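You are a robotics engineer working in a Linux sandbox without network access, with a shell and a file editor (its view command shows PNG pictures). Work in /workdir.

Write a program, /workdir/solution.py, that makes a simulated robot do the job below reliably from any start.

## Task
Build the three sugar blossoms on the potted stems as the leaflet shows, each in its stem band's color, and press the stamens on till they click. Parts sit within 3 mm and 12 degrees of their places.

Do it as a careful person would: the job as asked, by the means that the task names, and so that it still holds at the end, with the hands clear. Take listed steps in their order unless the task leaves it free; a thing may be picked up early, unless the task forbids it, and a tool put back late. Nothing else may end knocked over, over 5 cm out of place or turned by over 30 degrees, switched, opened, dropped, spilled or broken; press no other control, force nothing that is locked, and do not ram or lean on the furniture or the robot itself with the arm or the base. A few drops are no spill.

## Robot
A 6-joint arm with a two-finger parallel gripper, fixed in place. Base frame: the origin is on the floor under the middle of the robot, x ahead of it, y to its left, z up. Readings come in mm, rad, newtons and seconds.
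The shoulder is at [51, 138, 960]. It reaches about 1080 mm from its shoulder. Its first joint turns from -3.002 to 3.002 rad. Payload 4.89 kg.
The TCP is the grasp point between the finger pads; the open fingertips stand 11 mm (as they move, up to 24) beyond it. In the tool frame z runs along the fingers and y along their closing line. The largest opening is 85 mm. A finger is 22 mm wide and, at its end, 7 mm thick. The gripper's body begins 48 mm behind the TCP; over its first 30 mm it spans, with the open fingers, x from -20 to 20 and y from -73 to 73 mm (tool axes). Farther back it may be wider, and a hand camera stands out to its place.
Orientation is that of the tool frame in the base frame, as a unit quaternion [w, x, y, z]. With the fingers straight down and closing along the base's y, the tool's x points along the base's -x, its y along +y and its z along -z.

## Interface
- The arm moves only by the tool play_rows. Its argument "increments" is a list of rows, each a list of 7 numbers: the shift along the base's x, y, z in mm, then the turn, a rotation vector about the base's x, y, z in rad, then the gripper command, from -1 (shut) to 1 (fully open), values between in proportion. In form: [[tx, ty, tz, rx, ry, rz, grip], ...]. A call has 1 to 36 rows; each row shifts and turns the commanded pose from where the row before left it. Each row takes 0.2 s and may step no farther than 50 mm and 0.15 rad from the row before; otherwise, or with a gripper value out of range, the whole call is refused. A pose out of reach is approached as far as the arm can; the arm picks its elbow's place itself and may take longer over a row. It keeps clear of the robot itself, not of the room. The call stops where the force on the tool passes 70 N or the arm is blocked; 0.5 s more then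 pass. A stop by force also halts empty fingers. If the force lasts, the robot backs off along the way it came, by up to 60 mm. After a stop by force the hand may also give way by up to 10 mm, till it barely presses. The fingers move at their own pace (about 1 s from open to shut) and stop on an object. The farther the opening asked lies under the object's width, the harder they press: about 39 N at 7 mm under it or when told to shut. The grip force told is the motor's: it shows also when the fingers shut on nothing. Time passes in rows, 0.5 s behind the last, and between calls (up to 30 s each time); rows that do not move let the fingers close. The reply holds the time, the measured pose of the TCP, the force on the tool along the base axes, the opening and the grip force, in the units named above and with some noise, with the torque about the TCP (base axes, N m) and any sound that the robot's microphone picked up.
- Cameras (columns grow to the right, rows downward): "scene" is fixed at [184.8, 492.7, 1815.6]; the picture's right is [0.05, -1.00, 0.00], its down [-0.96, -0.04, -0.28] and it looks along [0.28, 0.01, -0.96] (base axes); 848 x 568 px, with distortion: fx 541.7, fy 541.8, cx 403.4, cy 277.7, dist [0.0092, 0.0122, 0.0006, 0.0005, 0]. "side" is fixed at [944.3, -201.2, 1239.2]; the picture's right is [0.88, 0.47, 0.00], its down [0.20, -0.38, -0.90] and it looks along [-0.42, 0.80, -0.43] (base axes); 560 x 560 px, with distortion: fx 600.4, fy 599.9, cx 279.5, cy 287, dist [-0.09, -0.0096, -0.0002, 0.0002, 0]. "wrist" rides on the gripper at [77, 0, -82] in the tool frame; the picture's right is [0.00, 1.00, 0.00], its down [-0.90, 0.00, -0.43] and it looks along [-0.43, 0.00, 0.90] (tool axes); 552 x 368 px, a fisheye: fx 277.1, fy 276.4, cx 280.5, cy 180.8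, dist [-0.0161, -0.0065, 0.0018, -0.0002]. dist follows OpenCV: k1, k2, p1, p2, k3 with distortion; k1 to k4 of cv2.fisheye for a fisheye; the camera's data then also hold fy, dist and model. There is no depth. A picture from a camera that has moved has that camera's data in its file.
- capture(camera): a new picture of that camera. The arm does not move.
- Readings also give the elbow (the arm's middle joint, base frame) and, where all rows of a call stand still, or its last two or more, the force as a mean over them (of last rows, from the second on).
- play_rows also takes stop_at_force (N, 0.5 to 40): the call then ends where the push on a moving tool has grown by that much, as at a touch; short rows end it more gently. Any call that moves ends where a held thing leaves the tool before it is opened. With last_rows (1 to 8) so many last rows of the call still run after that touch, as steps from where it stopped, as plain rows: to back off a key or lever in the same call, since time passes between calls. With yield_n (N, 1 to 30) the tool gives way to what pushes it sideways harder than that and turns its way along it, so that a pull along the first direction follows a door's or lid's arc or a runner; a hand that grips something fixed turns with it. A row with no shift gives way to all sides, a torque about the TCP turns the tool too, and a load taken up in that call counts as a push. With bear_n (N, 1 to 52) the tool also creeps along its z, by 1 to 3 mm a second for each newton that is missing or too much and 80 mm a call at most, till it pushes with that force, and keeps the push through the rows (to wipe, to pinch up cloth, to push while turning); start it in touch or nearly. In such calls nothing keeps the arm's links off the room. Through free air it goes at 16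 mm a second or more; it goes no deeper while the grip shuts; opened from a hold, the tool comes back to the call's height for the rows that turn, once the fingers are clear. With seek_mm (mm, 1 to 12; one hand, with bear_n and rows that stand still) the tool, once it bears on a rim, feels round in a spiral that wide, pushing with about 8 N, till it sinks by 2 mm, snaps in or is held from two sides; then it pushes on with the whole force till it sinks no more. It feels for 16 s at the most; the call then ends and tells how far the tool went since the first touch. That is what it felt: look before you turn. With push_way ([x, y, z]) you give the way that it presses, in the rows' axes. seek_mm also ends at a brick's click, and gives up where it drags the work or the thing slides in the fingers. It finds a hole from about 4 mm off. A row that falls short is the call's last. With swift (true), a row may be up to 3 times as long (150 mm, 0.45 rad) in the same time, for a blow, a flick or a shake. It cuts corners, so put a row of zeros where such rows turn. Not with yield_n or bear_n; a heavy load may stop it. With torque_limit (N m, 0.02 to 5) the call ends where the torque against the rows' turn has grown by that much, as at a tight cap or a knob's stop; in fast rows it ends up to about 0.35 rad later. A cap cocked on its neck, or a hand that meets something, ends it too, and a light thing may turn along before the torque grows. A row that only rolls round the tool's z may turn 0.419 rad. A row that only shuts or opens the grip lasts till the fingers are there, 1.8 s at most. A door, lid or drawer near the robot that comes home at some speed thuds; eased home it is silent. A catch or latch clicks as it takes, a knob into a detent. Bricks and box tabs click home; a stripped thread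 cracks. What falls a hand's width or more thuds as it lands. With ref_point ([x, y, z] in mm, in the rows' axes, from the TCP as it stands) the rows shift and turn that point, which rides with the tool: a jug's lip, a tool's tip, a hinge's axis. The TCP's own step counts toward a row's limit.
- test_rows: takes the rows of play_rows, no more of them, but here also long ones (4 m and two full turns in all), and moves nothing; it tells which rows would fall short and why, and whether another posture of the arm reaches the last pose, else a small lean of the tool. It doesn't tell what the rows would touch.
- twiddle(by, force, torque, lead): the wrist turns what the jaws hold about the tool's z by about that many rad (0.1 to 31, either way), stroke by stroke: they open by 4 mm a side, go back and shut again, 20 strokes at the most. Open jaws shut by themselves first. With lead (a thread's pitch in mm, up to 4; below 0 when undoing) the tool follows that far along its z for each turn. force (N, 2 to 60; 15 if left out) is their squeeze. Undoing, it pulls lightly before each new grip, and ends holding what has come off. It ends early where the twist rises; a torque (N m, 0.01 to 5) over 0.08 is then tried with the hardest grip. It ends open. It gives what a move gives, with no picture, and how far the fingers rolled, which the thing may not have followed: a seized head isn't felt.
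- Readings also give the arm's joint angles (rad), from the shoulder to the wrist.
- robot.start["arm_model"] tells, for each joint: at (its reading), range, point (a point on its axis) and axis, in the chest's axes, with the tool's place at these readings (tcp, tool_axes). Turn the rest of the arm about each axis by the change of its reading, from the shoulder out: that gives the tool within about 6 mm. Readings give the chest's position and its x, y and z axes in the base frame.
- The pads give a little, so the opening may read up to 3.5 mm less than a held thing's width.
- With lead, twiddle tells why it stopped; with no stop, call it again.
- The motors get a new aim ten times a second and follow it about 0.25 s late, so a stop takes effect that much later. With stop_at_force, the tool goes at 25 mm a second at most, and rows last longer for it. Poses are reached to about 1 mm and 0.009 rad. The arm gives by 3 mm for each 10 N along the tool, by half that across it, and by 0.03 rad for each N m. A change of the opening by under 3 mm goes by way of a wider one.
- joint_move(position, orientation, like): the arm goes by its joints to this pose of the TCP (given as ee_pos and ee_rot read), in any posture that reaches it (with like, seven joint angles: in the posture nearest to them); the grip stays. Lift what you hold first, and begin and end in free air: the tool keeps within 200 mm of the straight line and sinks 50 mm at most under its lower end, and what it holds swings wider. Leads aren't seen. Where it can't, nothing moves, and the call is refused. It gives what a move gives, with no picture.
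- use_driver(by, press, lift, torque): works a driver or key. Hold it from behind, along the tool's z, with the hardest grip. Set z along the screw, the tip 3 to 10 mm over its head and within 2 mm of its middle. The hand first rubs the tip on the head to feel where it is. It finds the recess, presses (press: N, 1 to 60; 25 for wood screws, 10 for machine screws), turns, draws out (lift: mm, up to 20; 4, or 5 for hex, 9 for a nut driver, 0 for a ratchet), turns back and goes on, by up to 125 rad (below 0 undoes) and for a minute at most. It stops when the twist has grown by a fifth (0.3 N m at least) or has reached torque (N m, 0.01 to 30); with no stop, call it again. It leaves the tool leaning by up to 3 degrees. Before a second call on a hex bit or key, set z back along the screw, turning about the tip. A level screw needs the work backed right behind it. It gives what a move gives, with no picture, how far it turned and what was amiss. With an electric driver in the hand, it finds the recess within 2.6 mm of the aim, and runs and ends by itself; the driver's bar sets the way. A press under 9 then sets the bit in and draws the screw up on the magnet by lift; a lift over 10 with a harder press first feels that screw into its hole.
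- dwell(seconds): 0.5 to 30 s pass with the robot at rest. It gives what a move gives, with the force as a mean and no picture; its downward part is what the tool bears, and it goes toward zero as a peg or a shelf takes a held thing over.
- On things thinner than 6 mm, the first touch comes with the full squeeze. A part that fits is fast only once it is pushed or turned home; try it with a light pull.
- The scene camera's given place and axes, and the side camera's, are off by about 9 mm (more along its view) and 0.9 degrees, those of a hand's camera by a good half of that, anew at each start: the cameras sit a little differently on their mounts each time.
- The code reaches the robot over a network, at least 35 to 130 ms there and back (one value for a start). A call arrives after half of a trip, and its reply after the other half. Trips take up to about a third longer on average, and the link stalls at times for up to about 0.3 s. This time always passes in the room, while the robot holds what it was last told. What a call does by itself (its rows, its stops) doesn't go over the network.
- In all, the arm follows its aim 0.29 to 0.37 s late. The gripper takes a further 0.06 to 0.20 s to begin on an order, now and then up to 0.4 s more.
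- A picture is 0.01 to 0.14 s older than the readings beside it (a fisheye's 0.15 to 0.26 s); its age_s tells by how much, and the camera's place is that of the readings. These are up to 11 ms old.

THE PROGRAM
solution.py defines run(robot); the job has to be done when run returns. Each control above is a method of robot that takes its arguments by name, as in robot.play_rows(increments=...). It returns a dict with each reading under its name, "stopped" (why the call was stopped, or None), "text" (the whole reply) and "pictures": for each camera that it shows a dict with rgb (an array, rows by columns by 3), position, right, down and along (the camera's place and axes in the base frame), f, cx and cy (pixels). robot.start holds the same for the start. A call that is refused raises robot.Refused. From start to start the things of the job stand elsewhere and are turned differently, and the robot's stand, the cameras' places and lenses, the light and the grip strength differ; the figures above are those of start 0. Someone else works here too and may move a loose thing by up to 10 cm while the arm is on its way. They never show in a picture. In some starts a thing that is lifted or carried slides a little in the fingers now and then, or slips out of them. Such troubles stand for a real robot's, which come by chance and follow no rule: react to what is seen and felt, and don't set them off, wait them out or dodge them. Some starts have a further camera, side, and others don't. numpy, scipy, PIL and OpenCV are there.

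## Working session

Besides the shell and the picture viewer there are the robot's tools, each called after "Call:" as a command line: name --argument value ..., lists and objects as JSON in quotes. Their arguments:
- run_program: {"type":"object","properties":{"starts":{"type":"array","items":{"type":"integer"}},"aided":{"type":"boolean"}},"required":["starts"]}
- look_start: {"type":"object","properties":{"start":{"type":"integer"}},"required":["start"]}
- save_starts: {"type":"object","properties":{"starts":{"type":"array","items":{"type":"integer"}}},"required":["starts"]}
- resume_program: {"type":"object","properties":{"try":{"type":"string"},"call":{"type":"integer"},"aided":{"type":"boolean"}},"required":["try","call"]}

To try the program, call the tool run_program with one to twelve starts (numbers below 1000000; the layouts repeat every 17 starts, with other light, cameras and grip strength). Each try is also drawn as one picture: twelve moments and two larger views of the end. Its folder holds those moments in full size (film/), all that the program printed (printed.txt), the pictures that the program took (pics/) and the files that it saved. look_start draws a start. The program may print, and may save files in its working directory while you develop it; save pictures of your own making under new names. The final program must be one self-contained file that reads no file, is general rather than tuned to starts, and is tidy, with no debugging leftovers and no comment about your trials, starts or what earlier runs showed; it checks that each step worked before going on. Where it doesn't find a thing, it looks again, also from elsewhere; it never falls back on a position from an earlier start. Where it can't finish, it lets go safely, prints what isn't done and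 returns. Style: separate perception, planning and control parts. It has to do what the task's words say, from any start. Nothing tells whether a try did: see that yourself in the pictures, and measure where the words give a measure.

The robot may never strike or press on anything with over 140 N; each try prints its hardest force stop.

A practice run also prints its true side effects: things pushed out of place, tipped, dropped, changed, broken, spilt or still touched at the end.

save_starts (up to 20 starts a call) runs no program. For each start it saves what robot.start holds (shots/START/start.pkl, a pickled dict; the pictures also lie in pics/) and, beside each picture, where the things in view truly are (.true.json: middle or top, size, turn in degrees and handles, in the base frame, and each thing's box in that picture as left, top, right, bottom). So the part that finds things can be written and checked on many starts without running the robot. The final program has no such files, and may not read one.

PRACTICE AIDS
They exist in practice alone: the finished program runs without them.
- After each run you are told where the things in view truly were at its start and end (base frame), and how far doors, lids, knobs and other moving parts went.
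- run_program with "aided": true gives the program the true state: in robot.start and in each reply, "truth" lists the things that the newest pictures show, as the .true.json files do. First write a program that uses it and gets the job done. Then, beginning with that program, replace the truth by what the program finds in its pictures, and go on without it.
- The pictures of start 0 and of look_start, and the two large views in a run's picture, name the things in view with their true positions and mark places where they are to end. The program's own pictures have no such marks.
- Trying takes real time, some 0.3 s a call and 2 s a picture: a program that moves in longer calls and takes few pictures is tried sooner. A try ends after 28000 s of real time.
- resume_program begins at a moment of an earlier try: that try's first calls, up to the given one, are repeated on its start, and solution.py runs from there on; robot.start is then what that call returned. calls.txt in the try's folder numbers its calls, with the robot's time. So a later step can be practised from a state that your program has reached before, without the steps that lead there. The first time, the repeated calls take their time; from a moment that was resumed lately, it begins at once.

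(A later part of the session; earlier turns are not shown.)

```bash
cd /workdir; cat src/40_arm.py
```

```text
# ======================================================================================
# Control
# ======================================================================================

FAST, SLOW, CREEP = 36.0, 8.0, 2.5      # mm a row


class Setback(Exception):
    """A step did not work; the job looks again and repeats it."""


class Hindered(Setback):
    """A move that should have been free was not."""


class Unfinished(Exception):
    """The job cannot go on."""


def row_twists(aim, poses):
    """Steps through the poses, short enough for a row each and rounded as the robot takes them."""
    for pose in poses:
        whole = twist_between(aim, pose)
        for left in range(int(max(np.linalg.norm(whole[:3]) / 48, np.linalg.norm(whole[3:]) / 0.145)) + 1, 0, -1):
            twist = twist_between(aim, pose) / left
            twist = np.r_[twist[:3].round(1), twist[3:].round(4)]
            aim = twisted(aim, twist)
            yield twist


class Arm:
    """Moves the tool to poses, and keeps track of the pose that was last commanded."""

    def __init__(self, robot):
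        self.robot, self.reading = robot, robot.start
        self.reach = Reach(robot.start)
        self.bias = np.zeros(3)         # of the reported position, against the hand camera's
        self.aim = self.reported
        self.grip = float(np.clip(2 * self.opening / FULL_OPENING - 1, -1, 1))
        self.clicks = 0

    @property
    def reported(self):
        w, x, y, z = self.reading["ee_rot"]
        return make_pose(self.reading["ee_pos"], Rotation.from_quat([x, y, z, w]).as_matrix())

    @property
    def pose(self):
        return shifted(self.reported, -self.bias)

    @property
    def goal(self):
        return shifted(self.aim, -self.bias)

    @property
    def opening(self):
        return self.reading["grip_width"]

    @property
    def squeezes(self):
        return self.reading["gripper_force"] > 3 and self.opening > 2

    @property
    def force(self):
        mean = re.search(r"mean force: \[(.*?)\]", self.reading["text"])
        return np.array(mean.group(1).split(",") if mean else self.reading["wrist_force"], float)

    def play(self, poses, rest=0, **options):
        """Runs through the poses, then rests for some rows. Returns why it stopped early, or None."""
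        twists = list(row_twists(self.aim, [shifted(pose, self.bias) for pose in poses])) + [np.zeros(6)] * rest
        for first in range(0, len(twists), 36):
            block = twists[first:first + 36]
            rows = [[*map(float, twist), self.grip] for twist in block]
            self.reading = self.robot.play_rows(increments=rows, **options)
            self.clicks += bool(re.search("snap|click", str(self.reading.get("heard"))))
            self.aim = functools.reduce(twisted, block, self.aim)
            if self.reading["stopped"] or np.linalg.norm(self.aim[:3, 3] - self.reported[:3, 3]) > 12:
                self.aim = self.reported
                return self.reading["stopped"] or "it fell short"
        return None

    def move(self, tool, step=FAST, rest=0, **options):
        return self.play(self.reach.path(self.goal, tool, step), rest, **options)

    def shift(self, shift, step=SLOW, rest=0, **options):
        return self.move(shifted(self.goal, shift), step, rest, **options)

    def follow(self, poses, rest=0, **options):
        """A move through free air."""
        stopped = self.play(poses, rest, **options)
        if stopped or np.linalg.norm(self.force) > 8:
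            raise Hindered(f"a move was hindered ({stopped or 'the hand bears on something'})")

    def go(self, tool, step=FAST, rest=0, **options):
        self.follow(self.reach.path(self.goal, tool, step), rest, **options)

    def rise(self, height=TRANSIT_HEIGHT):
        """Goes straight up; where the wrist is folded too far for that, it rights the hand on the way."""
        if self.goal[2, 3] < height - 4:
            try:
                self.go(at_height(self.goal, height))
            except Hindered:
                if "out of reach" not in self.reading["text"]:
                    raise
                self.go(make_pose((*self.goal[:2, 3], height + 50), tool_axes(tool_yaw(self.goal))), SLOW)

    def travel(self, tool, rest=0):
        """Goes up, across and down."""
        height = max(travel_height(self.goal), travel_height(tool))
        self.rise(height)
        poses = self.reach.path(self.goal, at_height(tool, max(height, tool[2, 3])), FAST)
        if tool[2, 3] < height:
            poses += 2 * poses[-1:] + self.reach.path(at_height(tool, height), tool, FAST * 0.7)
        self.follow(poses, rest)

    def feel_down(self, tool):
        """As travel, but comes down slowly and stops at a touch."""
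        self.travel(at_height(tool, max(travel_height(tool), tool[2, 3])))
        self.go(tool, SLOW, rest=2, stop_at_force=5)

    def wipe(self, shift, force):
        """Bears down on what lies just under the fingertips and moves on with that force."""
        poses = 8 * [self.goal] + self.reach.path(self.goal, shifted(self.goal, shift), CREEP)
        self.play(poses, bear_n=force, push_way=[0, 0, -1])
        self.aim = self.reported

    def align(self, tool, tolerance=0.55, tries=5):
        """Corrects the command till the measured position is on the pose; the arm moves in steps of about 1 mm."""
        for _ in range(tries):
            error = tool[:3, 3] - self.pose[:3, 3]
            off = np.abs(error) > (tolerance, tolerance, 0.9)
            if not off.any() or np.linalg.norm(self.force) > 4:
                break
            self.shift(0.8 * error * off)

    def ask_opening(self, opening):
        self.grip = float(np.clip(2 * opening / FULL_OPENING - 1, -1, 1))

    def set_opening(self, opening):
        self.ask_opening(opening)
        self.play([], rest=3)


class Camera:
    """The hand camera: takes views and knows how it sits on the tool."""

    def __init__(self, robot, arm):
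        self.robot, self.arm = robot, arm
        self.sample = View(robot.start["pictures"]["wrist"])
        self.given_mount = make_pose((76.9, 0.06, -81.6), turn("ZX", [90, -25.485]))
        self.correction = np.eye(4)
        self.cast = np.zeros(2)
        self.biases = []

    @property
    def mount(self):
        return self.given_mount @ self.correction

    def adopt(self, correction, views):
        self.correction = correction
        for view in views:
            view.pose = view.given_pose @ correction

    def balance(self, cast, views):
        self.cast = cast
        for view in views:
            view.cast, view.cache = cast, {}

    def take(self, load=NO_FACES):
        """A view from where the hand rests; load holds the faces of what it carries, in the tool's frame."""
        view = View(self.robot.capture(camera="wrist")["pictures"]["wrist"])
        view.tool = view.given_pose @ inverse(self.given_mount)
        view.opening, view.cast = self.arm.opening, self.cast
        view.obstacles = carry(view.tool, np.r_[finger_faces(view.opening), load])
        self.biases.append(self.arm.reported[:3, 3] - view.tool[:3, 3])
        self.arm.bias = np.mean(self.biases, axis=0)
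        view.pose = shifted(view.tool, (self.arm.pose[:3, 3] - view.tool[:3, 3]) / 2) @ self.mount
        return view

    def on_tool(self, view=None, load=NO_FACES):
        """A view in the tool's frame."""
        opening = view.opening if view else self.arm.opening
        return (view or self.sample).placed(self.mount, np.r_[finger_faces(opening), load])
```

```bash
cd /workdir; cat src/50_job.py
```

```text
# ======================================================================================
# The job
# ======================================================================================

STEM_ORDER = (0, 2, 1)      # the tall one in the middle comes last
SPIN_AIM, SPIN_LIMIT = 6.0, 9.0
MOST_ROUNDS = 18
CLEAR_OF_SPINDLE = 4.2      # an opening that cannot nip a spindle
SURE_MATCH, FAIR_MATCH = 0.45, 0.2     # scores of a lost part's fit
ALL_ROUND = (-60, 10), (0, 0), (60, 10), (0, -20)       # views as (yaw off the robot's line of sight, pitch)
ASKANCE = (-100, 5), (-30, 22), (30, 22), (100, 5)
PECKS = np.array([(0, 0, 0), (0, 0, 0), (1.5, 0, 0), (-1.5, 0, 0), (0, 1.5, 0), (0, -1.5, 0),
                  (3, 0, 0), (-3, 0, 0), (4.5, 0, 0), (-4.5, 0, 0)])


class Lookout:
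    """Carries the camera round and keeps the scene up to date."""

    def __init__(self, robot, arm, scene, planner):
        self.robot, self.arm, self.scene, self.planner = robot, arm, scene, planner
        self.camera = Camera(robot, arm)
        self.load = NO_FACES
        self.at_first = [], []      # views and known things from before any part was touched

    def look(self, tool=None):
        if tool is not None:
            self.arm.travel(tool, rest=2)
        return self.camera.take(self.load)

    def look_low(self, tool):
        self.arm.feel_down(tool)
        return self.look()

    def look_at(self, targets, yaw, sides, pitches):
        sight = self.camera.on_tool(load=self.load)
        tools = [self.planner.viewpoint(sight, targets, yaw, side, pitches) for side in sides]
        tools.sort(key=lambda tool: np.linalg.norm(tool[:3, 3] - self.arm.goal[:3, 3]))
        return [self.look(tool) for tool in tools]

    def look_round(self, target, angles, distance):
        """Views of a target from several (yaw off the robot's line of sight, pitch)."""
        outward = bearing(target - self.arm.reach.shoulder)
        return [self.look(self.planner.overview(self.camera.mount, target, outward + yaw, pitch, distance))
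                for yaw, pitch in angles]

    def sweep(self):
        """Yields views of the desk round the robot, each with the middle of what it shows."""
        shoulder = self.arm.reach.shoulder
        first = bearing(self.arm.pose[:3, 3] - shoulder)
        for angle in first + np.array([0, 35, 70, 105, -35, -70]):
            target = np.r_[shoulder[:2], DESK_HEIGHT] + 780 * heading(angle)
            yield self.look_round(target, [(0, 12)], 450)[0], target

    def spot_pot(self):
        """Yields places where the pot seems to stand: from the fixed camera first, then from the hand's."""
        fixed = View(self.robot.start["pictures"]["scene"])
        below = fixed.point_at([fixed.centre], DESK_HEIGHT)[0]
        for view, middle in itertools.chain([(fixed, below)], self.sweep()):
            score, pose = find_by_colour(bowl_shape(), [view], middle, 700, 4.0, [0])
            note("spot", score, pose[:3, 3])
            if score > 0.4 and np.linalg.norm(pose[:2, 3] - self.arm.reach.shoulder[:2]) < 1100:
                yield pose[:3, 3]

    def survey(self):
        """Finds the pot, the leaflet and the boards, calibrates the hand camera and reads the colours."""
        scene, camera = self.scene, self.camera
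        for place in self.spot_pot():
            views = self.look_round(place + 120 * UP, [(0, 8), (-50, 22), (-100, 5), (0, -18), (100, 5), (50, 22)], 230)
            views += self.look_round(place, [(35, 10), (-35, 10)], 430)
            matches = match_views(views)
            correction = calibrate_mount(views, matches)
            if correction is None:
                continue
            note("mount", twist_between(np.eye(4), correction) * [1, 1, 1, 1e3, 1e3, 1e3])
            camera.adopt(correction, views)
            scene.leaflet = find_leaflet(views, matches)
            camera.balance(camera.cast + colour_cast(views, scene.leaflet), views)
            note("cast", camera.cast, len(scene.leaflet))
            if scene.discover(scene.pot, views[:6], upright(place), 140):
                break
        else:
            raise Unfinished("the pot was not found")
        scene.read_band_colours(views[:6])
        for board in scene.boards:
            if not (scene.discover(board, views[6:8], upright(place), 520)
                    or any(scene.discover(board, [view], upright(middle), 520) for view, middle in self.sweep())):
                raise Unfinished(f"the {board.name} was not found")
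        for board in reversed(scene.boards):
            views += self.look_round(carry(board.pose, (0, 60, 0)), [(-35, 5), (35, 5)], 380)
            scene.track(board, views[-2:])
        scene.read_ring_colours(views)
        self.at_first = views, scene.coloured()
        for view in views:
            view.cache.clear()
        note("bands", scene.bands, [part.colour for part in scene.parts[9:]])

    def track(self, stand, views):
        """Brings a stand's pose up to date; where the views do not show it there, it is searched for."""
        if not self.scene.confirm(stand, views, stand.pose):
            self.relocate(stand)

    def relocate(self, stand):
        """Searches for a stand round its last place, and calls for a new plan if it has moved."""
        scene, before = self.scene, stand.pose
        seen = any(scene.track(stand, self.look_round(before[:3, 3] + 60 * UP, angles, 340))
                   for angles in (ALL_ROUND, ASKANCE))
        if not seen and stand is scene.pot:
            raise Setback("the pot is not to be seen")
        if np.linalg.norm(stand.pose[:3, 3] - before[:3, 3]) + 1.5 * abs(wrap(yaw_of(stand.pose) - yaw_of(before))) > 8:
            raise Setback(f"the {stand.name} has moved")

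    def search_round(self, part, centre, radius, at_first):
        """Looks for a lost part from high up, then closely at each likely place. Returns the best (score, pose)."""
        scene, best = self.scene, (0.0, None)
        views = self.look_round(centre, ALL_ROUND, 380)
        for stand in [scene.pot] + scene.boards:
            if np.linalg.norm(stand.pose[:3, 3] - centre) < 200 and not scene.confirm(stand, views, stand.pose):
                scene.track(stand, views)
        self.arm.ask_opening(FULL_OPENING)
        for place in spot_loose(part, (views, scene.coloured()), at_first, scene.resting_places(centre, radius)):
            outward = bearing(place - self.arm.reach.shoulder)
            tools = [self.planner.close_up(self.camera.mount, place, outward + yaw) for yaw in (-70, 0, 70)]
            close = [self.look_low(tool) for tool in tools if tool is not None]
            found = fit_loose(part, close + views * (len(close) < 2), scene.coloured(), scene.faces(), place)
            best = max(best, found, key=lambda found: found[0])
            if best[0] > SURE_MATCH:
                break
        return best

    def search(self, part):
        """Finds a lost part: first along the way on which it was lost, then all over the work area.

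        Things of its colour that lay about from the first come last, and then have to match it well.
        """
        way = part.way * (1, 1, 0) + DESK_HEIGHT * UP
        areas = [(way.mean(axis=0), np.linalg.norm(way[-1] - way[0]) / 2 + 130)]
        elsewhere = carry(self.scene.workplace(), [(x, y, 0) for x in (-330, 0, 330) for y in (0, 200)])
        areas += [(centre, 230) for centre in sorted(elsewhere, key=lambda centre: np.linalg.norm(centre - way[0]))]
        rounds = [(area, self.at_first, FAIR_MATCH) for area in areas] + [(areas[0], ([], []), SURE_MATCH)]
        for area, at_first, enough in rounds:
            score, pose = self.search_round(part, *area, at_first)
            if score > enough:
                part.put(None, pose)
                return
        raise Unfinished(f"the {part} was not found")


class Hand:
    """Picks parts up, keeps track of how they sit between the fingers, and lets them go."""

    def __init__(self, arm, scene, planner, lookout):
        self.arm, self.scene, self.planner, self.lookout = arm, scene, planner, lookout
        self.part, self.held = None, None       # what it holds, and its pose in the tool's frame
        self.fit_to_thread = False
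        self.last_felt = None                   # where the part was last known to be in the hand

    def hold(self, part, held):
        self.part, self.held = part, held
        self.lookout.load = carry(held, part.shape.faces) if part else NO_FACES

    def feel_load(self):
        """Makes sure that the part is still held. One that has only come loose is gripped tighter."""
        arm, part, here = self.arm, self.part, self.arm.pose[:3, 3]
        if not arm.squeezes:
            self.fit_to_thread = False
            arm.set_opening(max(arm.opening - 5, CLEAR_OF_SPINDLE))
            if arm.squeezes:
                raise Setback(f"the {part} has come loose in the fingers")
            self.hold(None, None)
            part.lose(self.last_felt, here)
            raise Setback(f"the {part} is not in the hand")
        self.last_felt = here

    def measure_load(self, view, fresh=False):
        """Measures how the part sits in the hand; tells whether it could be made out."""
        self.feel_load()
        fit = measure_held(self.part, self.held, self.lookout.camera.on_tool(view), fresh)
        if fit.score > 0.1:
            self.hold(self.part, fit.pose)
        return fit.score > 0.1

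    def follow_load(self, view):
        """Follows a part that slides in the fingers. One that has turned in them has to be gripped anew."""
        before = self.held
        self.measure_load(view)
        if tilt_of(inverse(before) @ self.held) > 10:
            self.fit_to_thread = False
            raise Setback(f"the {self.part} has turned in the fingers")

    def locate(self, part, grip):
        """Measures a part on its stand on the way to it."""
        arm, scene, lookout = self.arm, self.scene, self.lookout
        pitch, yaw = tool_pitch(part.pose @ grip), tool_yaw(part.pose @ grip)
        views = lookout.look_at(carry(part.pose, circle(45, 0, 12)), yaw, [0], [pitch, pitch - 12, 0])
        lookout.track(part.stand, views)
        pot_in_sight = views[0].sees(carry(scene.pot.pose, scene.pot.body.spots[:, :3])).mean() > 0.5
        if pot_in_sight and part.stand is not scene.pot:
            lookout.track(scene.pot, views)
        arm.travel(shifted(part.pose @ grip, (36 + lift_off(part.kind) * (part.stand is scene.pot)) * UP), rest=2)
        views.append(lookout.look())
        fit = scene.measure_part(part, views)
        if fit is None:
            part.lose(part.pose[:3, 3])
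            raise Setback(f"the {part} is not where it was")
        part.put(part.stand, fit.pose)

    def close_on(self, part, tool, width):
        """Comes down round a part and closes the fingers on it."""
        arm, loose, place = self.arm, part.stand is None, part.pose[:3, 3]
        arm.go(shifted(tool, 20 * UP), SLOW)
        arm.align(shifted(tool, 20 * UP), 0.8, 2)
        stopped = arm.shift(-20 * UP, CREEP * 2, stop_at_force=6)
        blocked = stopped and arm.pose[2, 3] > tool[2, 3] + 3.5 * loose
        if not blocked:
            if not stopped and arm.force[2] < 2:
                arm.align(tool, 0.7, 3)
            opening = arm.opening
            for squeeze in (5, 9, 16):
                if not arm.squeezes:
                    arm.set_opening(max(width - squeeze, 1))
            note("gripped", arm.opening, arm.reading["gripper_force"], arm.force, arm.pose[:3, 3] - tool[:3, 3])
            if arm.squeezes:
                held = inverse(arm.pose) @ part.pose
                held[1, 3] = (inverse(tool) @ part.pose)[1, 3]
                self.hold(part, held)
                part.lose(place)
                self.feel_load()
                return
            arm.set_opening(opening)
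        self.planner.failed.append(tool)
        self.planner.missed.append((part, width))
        arm.shift(20 * UP)
        part.lose(place)
        raise Setback(f"the fingers met something beside the {part}" if blocked else f"the fingers missed the {part}")

    def drag(self, part, drag):
        """Draws a part over the desk with a light touch of the shut fingertips."""
        arm, place = self.arm, part.pose[:3, 3]
        note("drag", part, "yaw", tool_yaw(drag.touch), "pitch", tool_pitch(drag.touch))
        arm.rise()
        arm.set_opening(0)
        arm.feel_down(drag.hover)
        part.lose(place, place + drag.shift)
        arm.go(shifted(drag.touch, 3 * UP), CREEP * 2, rest=2, stop_at_force=4)
        arm.wipe(drag.shift, 4)
        note("dragged", arm.pose[:3, 3] - drag.touch[:3, 3], arm.force, arm.reading["stopped"])
        arm.shift(20 * UP)

    def grip(self, part, stem):
        """Takes hold of a part: ready for its stem if that is possible, else so that it can be set upright."""
        arm, kind, loose = self.arm, part.kind, part.stand is None
        grip = self.planner.choose_grip(part, stem)
        self.fit_to_thread = grip is not None
        if grip is not None:
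            opening, width = approach_opening(kind), width_of(kind) * np.hypot(*grip[:2, 1])
        elif part.stand is not self.scene.pot and (choice := self.planner.choose_pinch(part)):
            (_, tool, width), opening = choice
            grip = inverse(part.pose) @ tool
        elif loose and (drag := self.planner.choose_drag(part)):
            self.drag(part, drag)
            raise Setback(f"the {part} had to be drawn into the open")
        else:
            raise Unfinished(f"the fingers cannot get at the {part}")
        note("pick", part, self.fit_to_thread, "yaw", tool_yaw(part.pose @ grip), "pitch", tool_pitch(part.pose @ grip), "rel", 180 - tilt_of(grip), width, opening)
        arm.rise()
        arm.ask_opening(opening)
        if loose:
            arm.feel_down(shifted(part.pose @ grip, 36 * UP))
        else:
            self.locate(part, grip)
        self.close_on(part, part.pose @ grip, width)
        if self.fit_to_thread and not self.measure_load(self.lookout.look(), fresh=True):
            self.fit_to_thread = not loose

    def lift(self, height):
        self.arm.shift(height * UP, CREEP * 2)
        self.feel_load()

    def release(self, play):
        self.arm.set_opening(self.arm.opening + play)
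        self.hold(None, None)

    def lay_down(self):
        """Stands the part on the bare desk, as nearly upright as the grip allows."""
        arm, part, pot = self.arm, self.part, self.scene.pot
        with contextlib.suppress(Setback):
            self.lookout.track(pot, self.lookout.look_round(pot.pose[:3, 3] + 100 * UP, [(0, 8)], 300))
        self.feel_load()
        tool = self.planner.choose_laying(part, self.held, arm.opening)
        if tool is None:
            raise Unfinished(f"there is no room to put the {part} down")
        note("lay", part, "yaw", tool_yaw(tool), "pitch", tool_pitch(tool), "tilt", tilt_of(tool @ self.held), tool[:3, 3])
        arm.feel_down(shifted(tool, 15 * UP))
        self.feel_load()
        arm.shift((tool[2, 3] - arm.pose[2, 3]) * UP, CREEP, rest=2, stop_at_force=3)
        place = carry(arm.pose @ self.held, middle_of(part.kind))
        self.release(12)
        part.lose(place)
        arm.shift(30 * UP)


class Builder:
    """Puts the parts on the stems."""

    def __init__(self, robot):
        self.arm = Arm(robot)
        self.scene = Scene()
        self.planner = Planner(self.scene, self.arm.reach)
        self.lookout = Lookout(robot, self.arm, self.scene, self.planner)
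        self.hand = Hand(self.arm, self.scene, self.planner, self.lookout)
        self.inspected = set()
        self.done = set()       # (kind, stem) of each part that is known to sit

    def feel_in(self, hover, limit):
        """Lowers the part over the spindle's tip in short steps, giving way sideways. Tells whether it went on."""
        arm, clicks = self.arm, self.arm.clicks
        arm.go(hover, CREEP * 2)
        arm.align(hover)
        give = np.zeros(3)
        for depth in (2, 3.5, 5, 6.5):
            arm.shift((hover[2, 3] - depth - arm.pose[2, 3]) * UP + give, rest=3)
            note("probe", arm.pose[:3, 3] - hover[:3, 3], arm.force)
            self.hand.feel_load()
            if arm.clicks > clicks:
                break
            sideways = arm.force * (1, 1, 0)
            give = 0.8 * unit(sideways) * (np.linalg.norm(sideways) > 0.9)
            if arm.force[2] > limit:
                arm.shift((depth + 0.5) * UP)
                return False, 1.5 * give
        return True, give

    def press(self, seated, clicks):
        """Pushes the held stamen home. Tells whether it is fast: by its click, or else by a light pull."""
        arm = self.arm
        while arm.force[2] < (5 if arm.clicks > clicks else 13) and arm.pose[2, 3] > seated[2, 3] - 9:
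            arm.shift(-UP, rest=3)
            note("press", arm.pose[:3, 3] - seated[:3, 3], arm.force, arm.clicks - clicks, arm.opening)
        arm.shift(arm.force[2] * 0.3 * UP, rest=3)
        if arm.clicks > clicks:
            return True
        start = arm.goal
        for _ in range(6):
            arm.shift(UP, rest=3)
            note("pull", arm.pose[:3, 3] - seated[:3, 3], arm.force)
            if arm.force[2] < -1.2:
                arm.move(start, CREEP)
                return True
        return False

    def thread(self, stem, attempt):
        """Brings the held part onto its stem, presses it home if it is a stamen, and lets go."""
        arm, hand, part, scene, lookout = self.arm, self.hand, self.hand.part, self.scene, self.lookout
        kind, clicks = part.kind, arm.clicks
        placing = self.planner.choose_placing(part, stem, hand.held)
        if placing is None:
            hand.fit_to_thread = False
            raise Setback(f"the {part} cannot be put on as it is held")
        seat = upright(kind.seat * UP, placing.spin)
        yaw = tool_yaw(scene.collar(stem) @ seat @ inverse(hand.held))
        views = lookout.look_at(carry(scene.collar(stem), np.outer(np.linspace(kind.seat, SPINDLE, 6), UP)), yaw,
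                                (-55, 55), (20, 8, -8, 32))
        hand.follow_load(views[-1])
        lookout.track(scene.pot, views)
        arm.travel(shifted(scene.collar(stem) @ seat @ inverse(hand.held), (lift_off(kind) + 8) * UP), rest=2)
        views.append(lookout.look())
        hand.follow_load(views[-1])
        if not scene.stays(scene.pot, views[-1]) and attempt < 2:
            self.start_over(0)
        seated = scene.measure_spindle(stem, views) @ seat @ inverse(hand.held)
        lead = np.zeros(3)
        for peck in PECKS[:2 + 4 * attempt]:
            hover = shifted(seated, lift_off(kind) * UP + lead + turn("z", yaw) @ peck)
            entered, give = self.feel_in(hover, 3.5 if kind is STAMEN and attempt else 1.8)
            lead += give
            if entered:
                break
        else:
            raise Setback(f"the {part} met the spindle's tip")
        note("lead", lead, placing)
        if arm.clicks == clicks:
            rise = 2 if kind is STAMEN else placing.rise
            arm.shift(give + (seated[2, 3] + rise - arm.pose[2, 3]) * UP, CREEP, rest=2, stop_at_force=5)
            note("lowered", arm.pose[:3, 3] - seated[:3, 3], arm.force, arm.reading["stopped"])
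            if arm.pose[2, 3] > seated[2, 3] + rise + 4.5 and kind is not STAMEN:
                hand.lift(lift_off(kind))
                raise Setback(f"the {part} did not slide down the spindle")
        if not scene.stays(scene.pot, lookout.look()) and attempt < 2 and arm.clicks == clicks:
            self.start_over(lift_off(kind))
        self.let_sit(stem, seat, seated, clicks)

    def start_over(self, rise):
        """Takes the part away from a stem that is not seen where it should be."""
        self.hand.lift(rise)
        self.lookout.relocate(self.scene.pot)
        raise Setback("the pot was not seen from close by")

    def let_sit(self, stem, seat, seated, clicks):
        arm, part = self.arm, self.hand.part
        if part.kind is STAMEN and not self.press(seated, clicks):
            self.hand.lift(lift_off(STAMEN))
            raise Setback("the stamen did not click")
        self.hand.release(RELEASE_PLAY)
        part.put(self.scene.pot, self.scene.collar(stem) @ seat)
        arm.shift((seated[2, 3] + lift_off(part.kind) + 8 - arm.pose[2, 3]) * UP, SLOW)

    def measure_seated(self, part):
        """Looks at a part that should be on a stem, till it is seen turned right. Returns whether it is there."""
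        scene, yaw, views = self.scene, tool_yaw(self.arm.goal), []
        for side in (45, -45):
            views += self.lookout.look_at(carry(part.pose, part.shape.edges[::6, 0]), yaw, [side], (5, 20, -10))
            self.lookout.track(scene.pot, views)
            fit = scene.measure_part(part, views)
            if fit:
                part.put(scene.pot, upright(part.pose[:3, 3], yaw_of(fit.pose)))
                if scene.spin_error(part) < SPIN_AIM:
                    break
        return fit is not None

    def sits_right(self, part):
        """Whether a part on its stem is turned as the leaflet shows; the first look is the stricter."""
        if not self.measure_seated(part):
            part.lose(part.pose[:3, 3])
            raise Setback(f"the {part} is not on its stem")
        tolerance = SPIN_LIMIT if part in self.inspected else SPIN_AIM
        self.inspected.add(part)
        return self.scene.spin_error(part) < tolerance

    def find(self, part, stem):
        """Finds a lost part; one that was lost over its stem may have slid down the spindle."""
        seat = self.scene.seat(part.kind, stem)
        if np.linalg.norm(part.way[:, :2] - seat[:2, 3], axis=1).min() < 120:
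            guess = copy.copy(part)
            guess.put(self.scene.pot, seat)
            if self.measure_seated(guess):
                part.put(self.scene.pot, guess.pose)
                return
        self.lookout.search(part)

    @contextlib.contextmanager
    def attempt(self):
        try:
            yield
        except Setback as setback:
            print(f"Trying again: {setback}.")
            if isinstance(setback, Hindered):
                self.planner.failed.append(self.arm.pose)

    def mount(self, part, stem):
        """Works on a part, from wherever it is, till it sits on its stem. A stamen is known to sit by its click."""
        hand, attempts = self.hand, 0
        if part.stand is None and part.local is not None:
            part.lose(part.pose[:3, 3])
        for _ in range(MOST_ROUNDS):
            with self.attempt():
                if hand.part:
                    hand.feel_load()
                    if not hand.fit_to_thread or attempts > 2:
                        hand.lay_down()
                    else:
                        attempts += 1
                        self.thread(stem, attempts - 1)
                        if part.kind is STAMEN:
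                            return
                if part.local is None:
                    self.find(part, stem)
                seated, attempts = part.stand is self.scene.pot, 0
                if seated and part.kind is not STAMEN and self.sits_right(part):
                    return
                hand.grip(part, stem)
                if seated and part.kind is STAMEN:
                    self.let_sit(stem, upright(STAMEN.seat * UP), self.arm.pose, self.arm.clicks)
                    return
                hand.lift(14 + lift_off(part.kind) * seated)
        raise Unfinished(f"the {part} could not be put on")

    def let_go(self):
        """Puts down what the hand still holds."""
        for _ in range(5):
            with self.attempt():
                if self.hand.part:
                    self.hand.lay_down()
        if self.hand.part:
            raise Unfinished(f"the {self.hand.part} could not be put down")

    def do_step(self, kind, stems):
        """Puts one kind of part on the stems. A part that gives trouble gets a second turn after the others."""
        parts = [part for part in self.scene.parts if part.kind is kind]
        if parts[0].colour in PETAL_COLOURS:
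            parts.sort(key=lambda part: self.scene.bands.index(part.colour))
        else:
            parts = [parts[STEM_ORDER.index(stem)] for stem in range(3)]
        for stem in 2 * stems:
            if (kind, stem) not in self.done:
                try:
                    self.mount(parts[stem], stem)
                    self.done.add((kind, stem))
                    print(f"The {parts[stem]} is on the {self.scene.bands[stem]} stem.")
                except Unfinished as problem:
                    print(f"Left for now: {problem}.")
                    self.let_go()

    def build(self):
        self.lookout.survey()
        for _ in range(2):      # the second pass takes up what the first had to leave
            stems = list(STEM_ORDER)
            for kind in STEPS:
                self.do_step(kind, stems)
                stems = [stem for stem in stems if (kind, stem) in self.done]
        self.arm.rise(TRANSIT_HEIGHT + 80)

    def report(self):
        names = self.scene.bands or ("first", "second", "third")
        for stem, name in enumerate(names):
            missing = [kind.name for kind in STEPS if (kind, stem) not in self.done]
            print(f"Not done on the {name} stem: {', '.join(missing)}." if missing else f"The {name} blossom is built.")


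def run(robot):
    builder = Builder(robot)
    try:
        builder.build()
    except Exception as problem:        # whatever it was, the hand must not keep a part or stay among the stems
        note("STOP", __import__("traceback").format_exc())
        print(f"Stopped: {problem}.")
        with contextlib.suppress(Unfinished, Setback, robot.Refused):
            builder.let_go()
            builder.arm.rise()
    builder.report()
```

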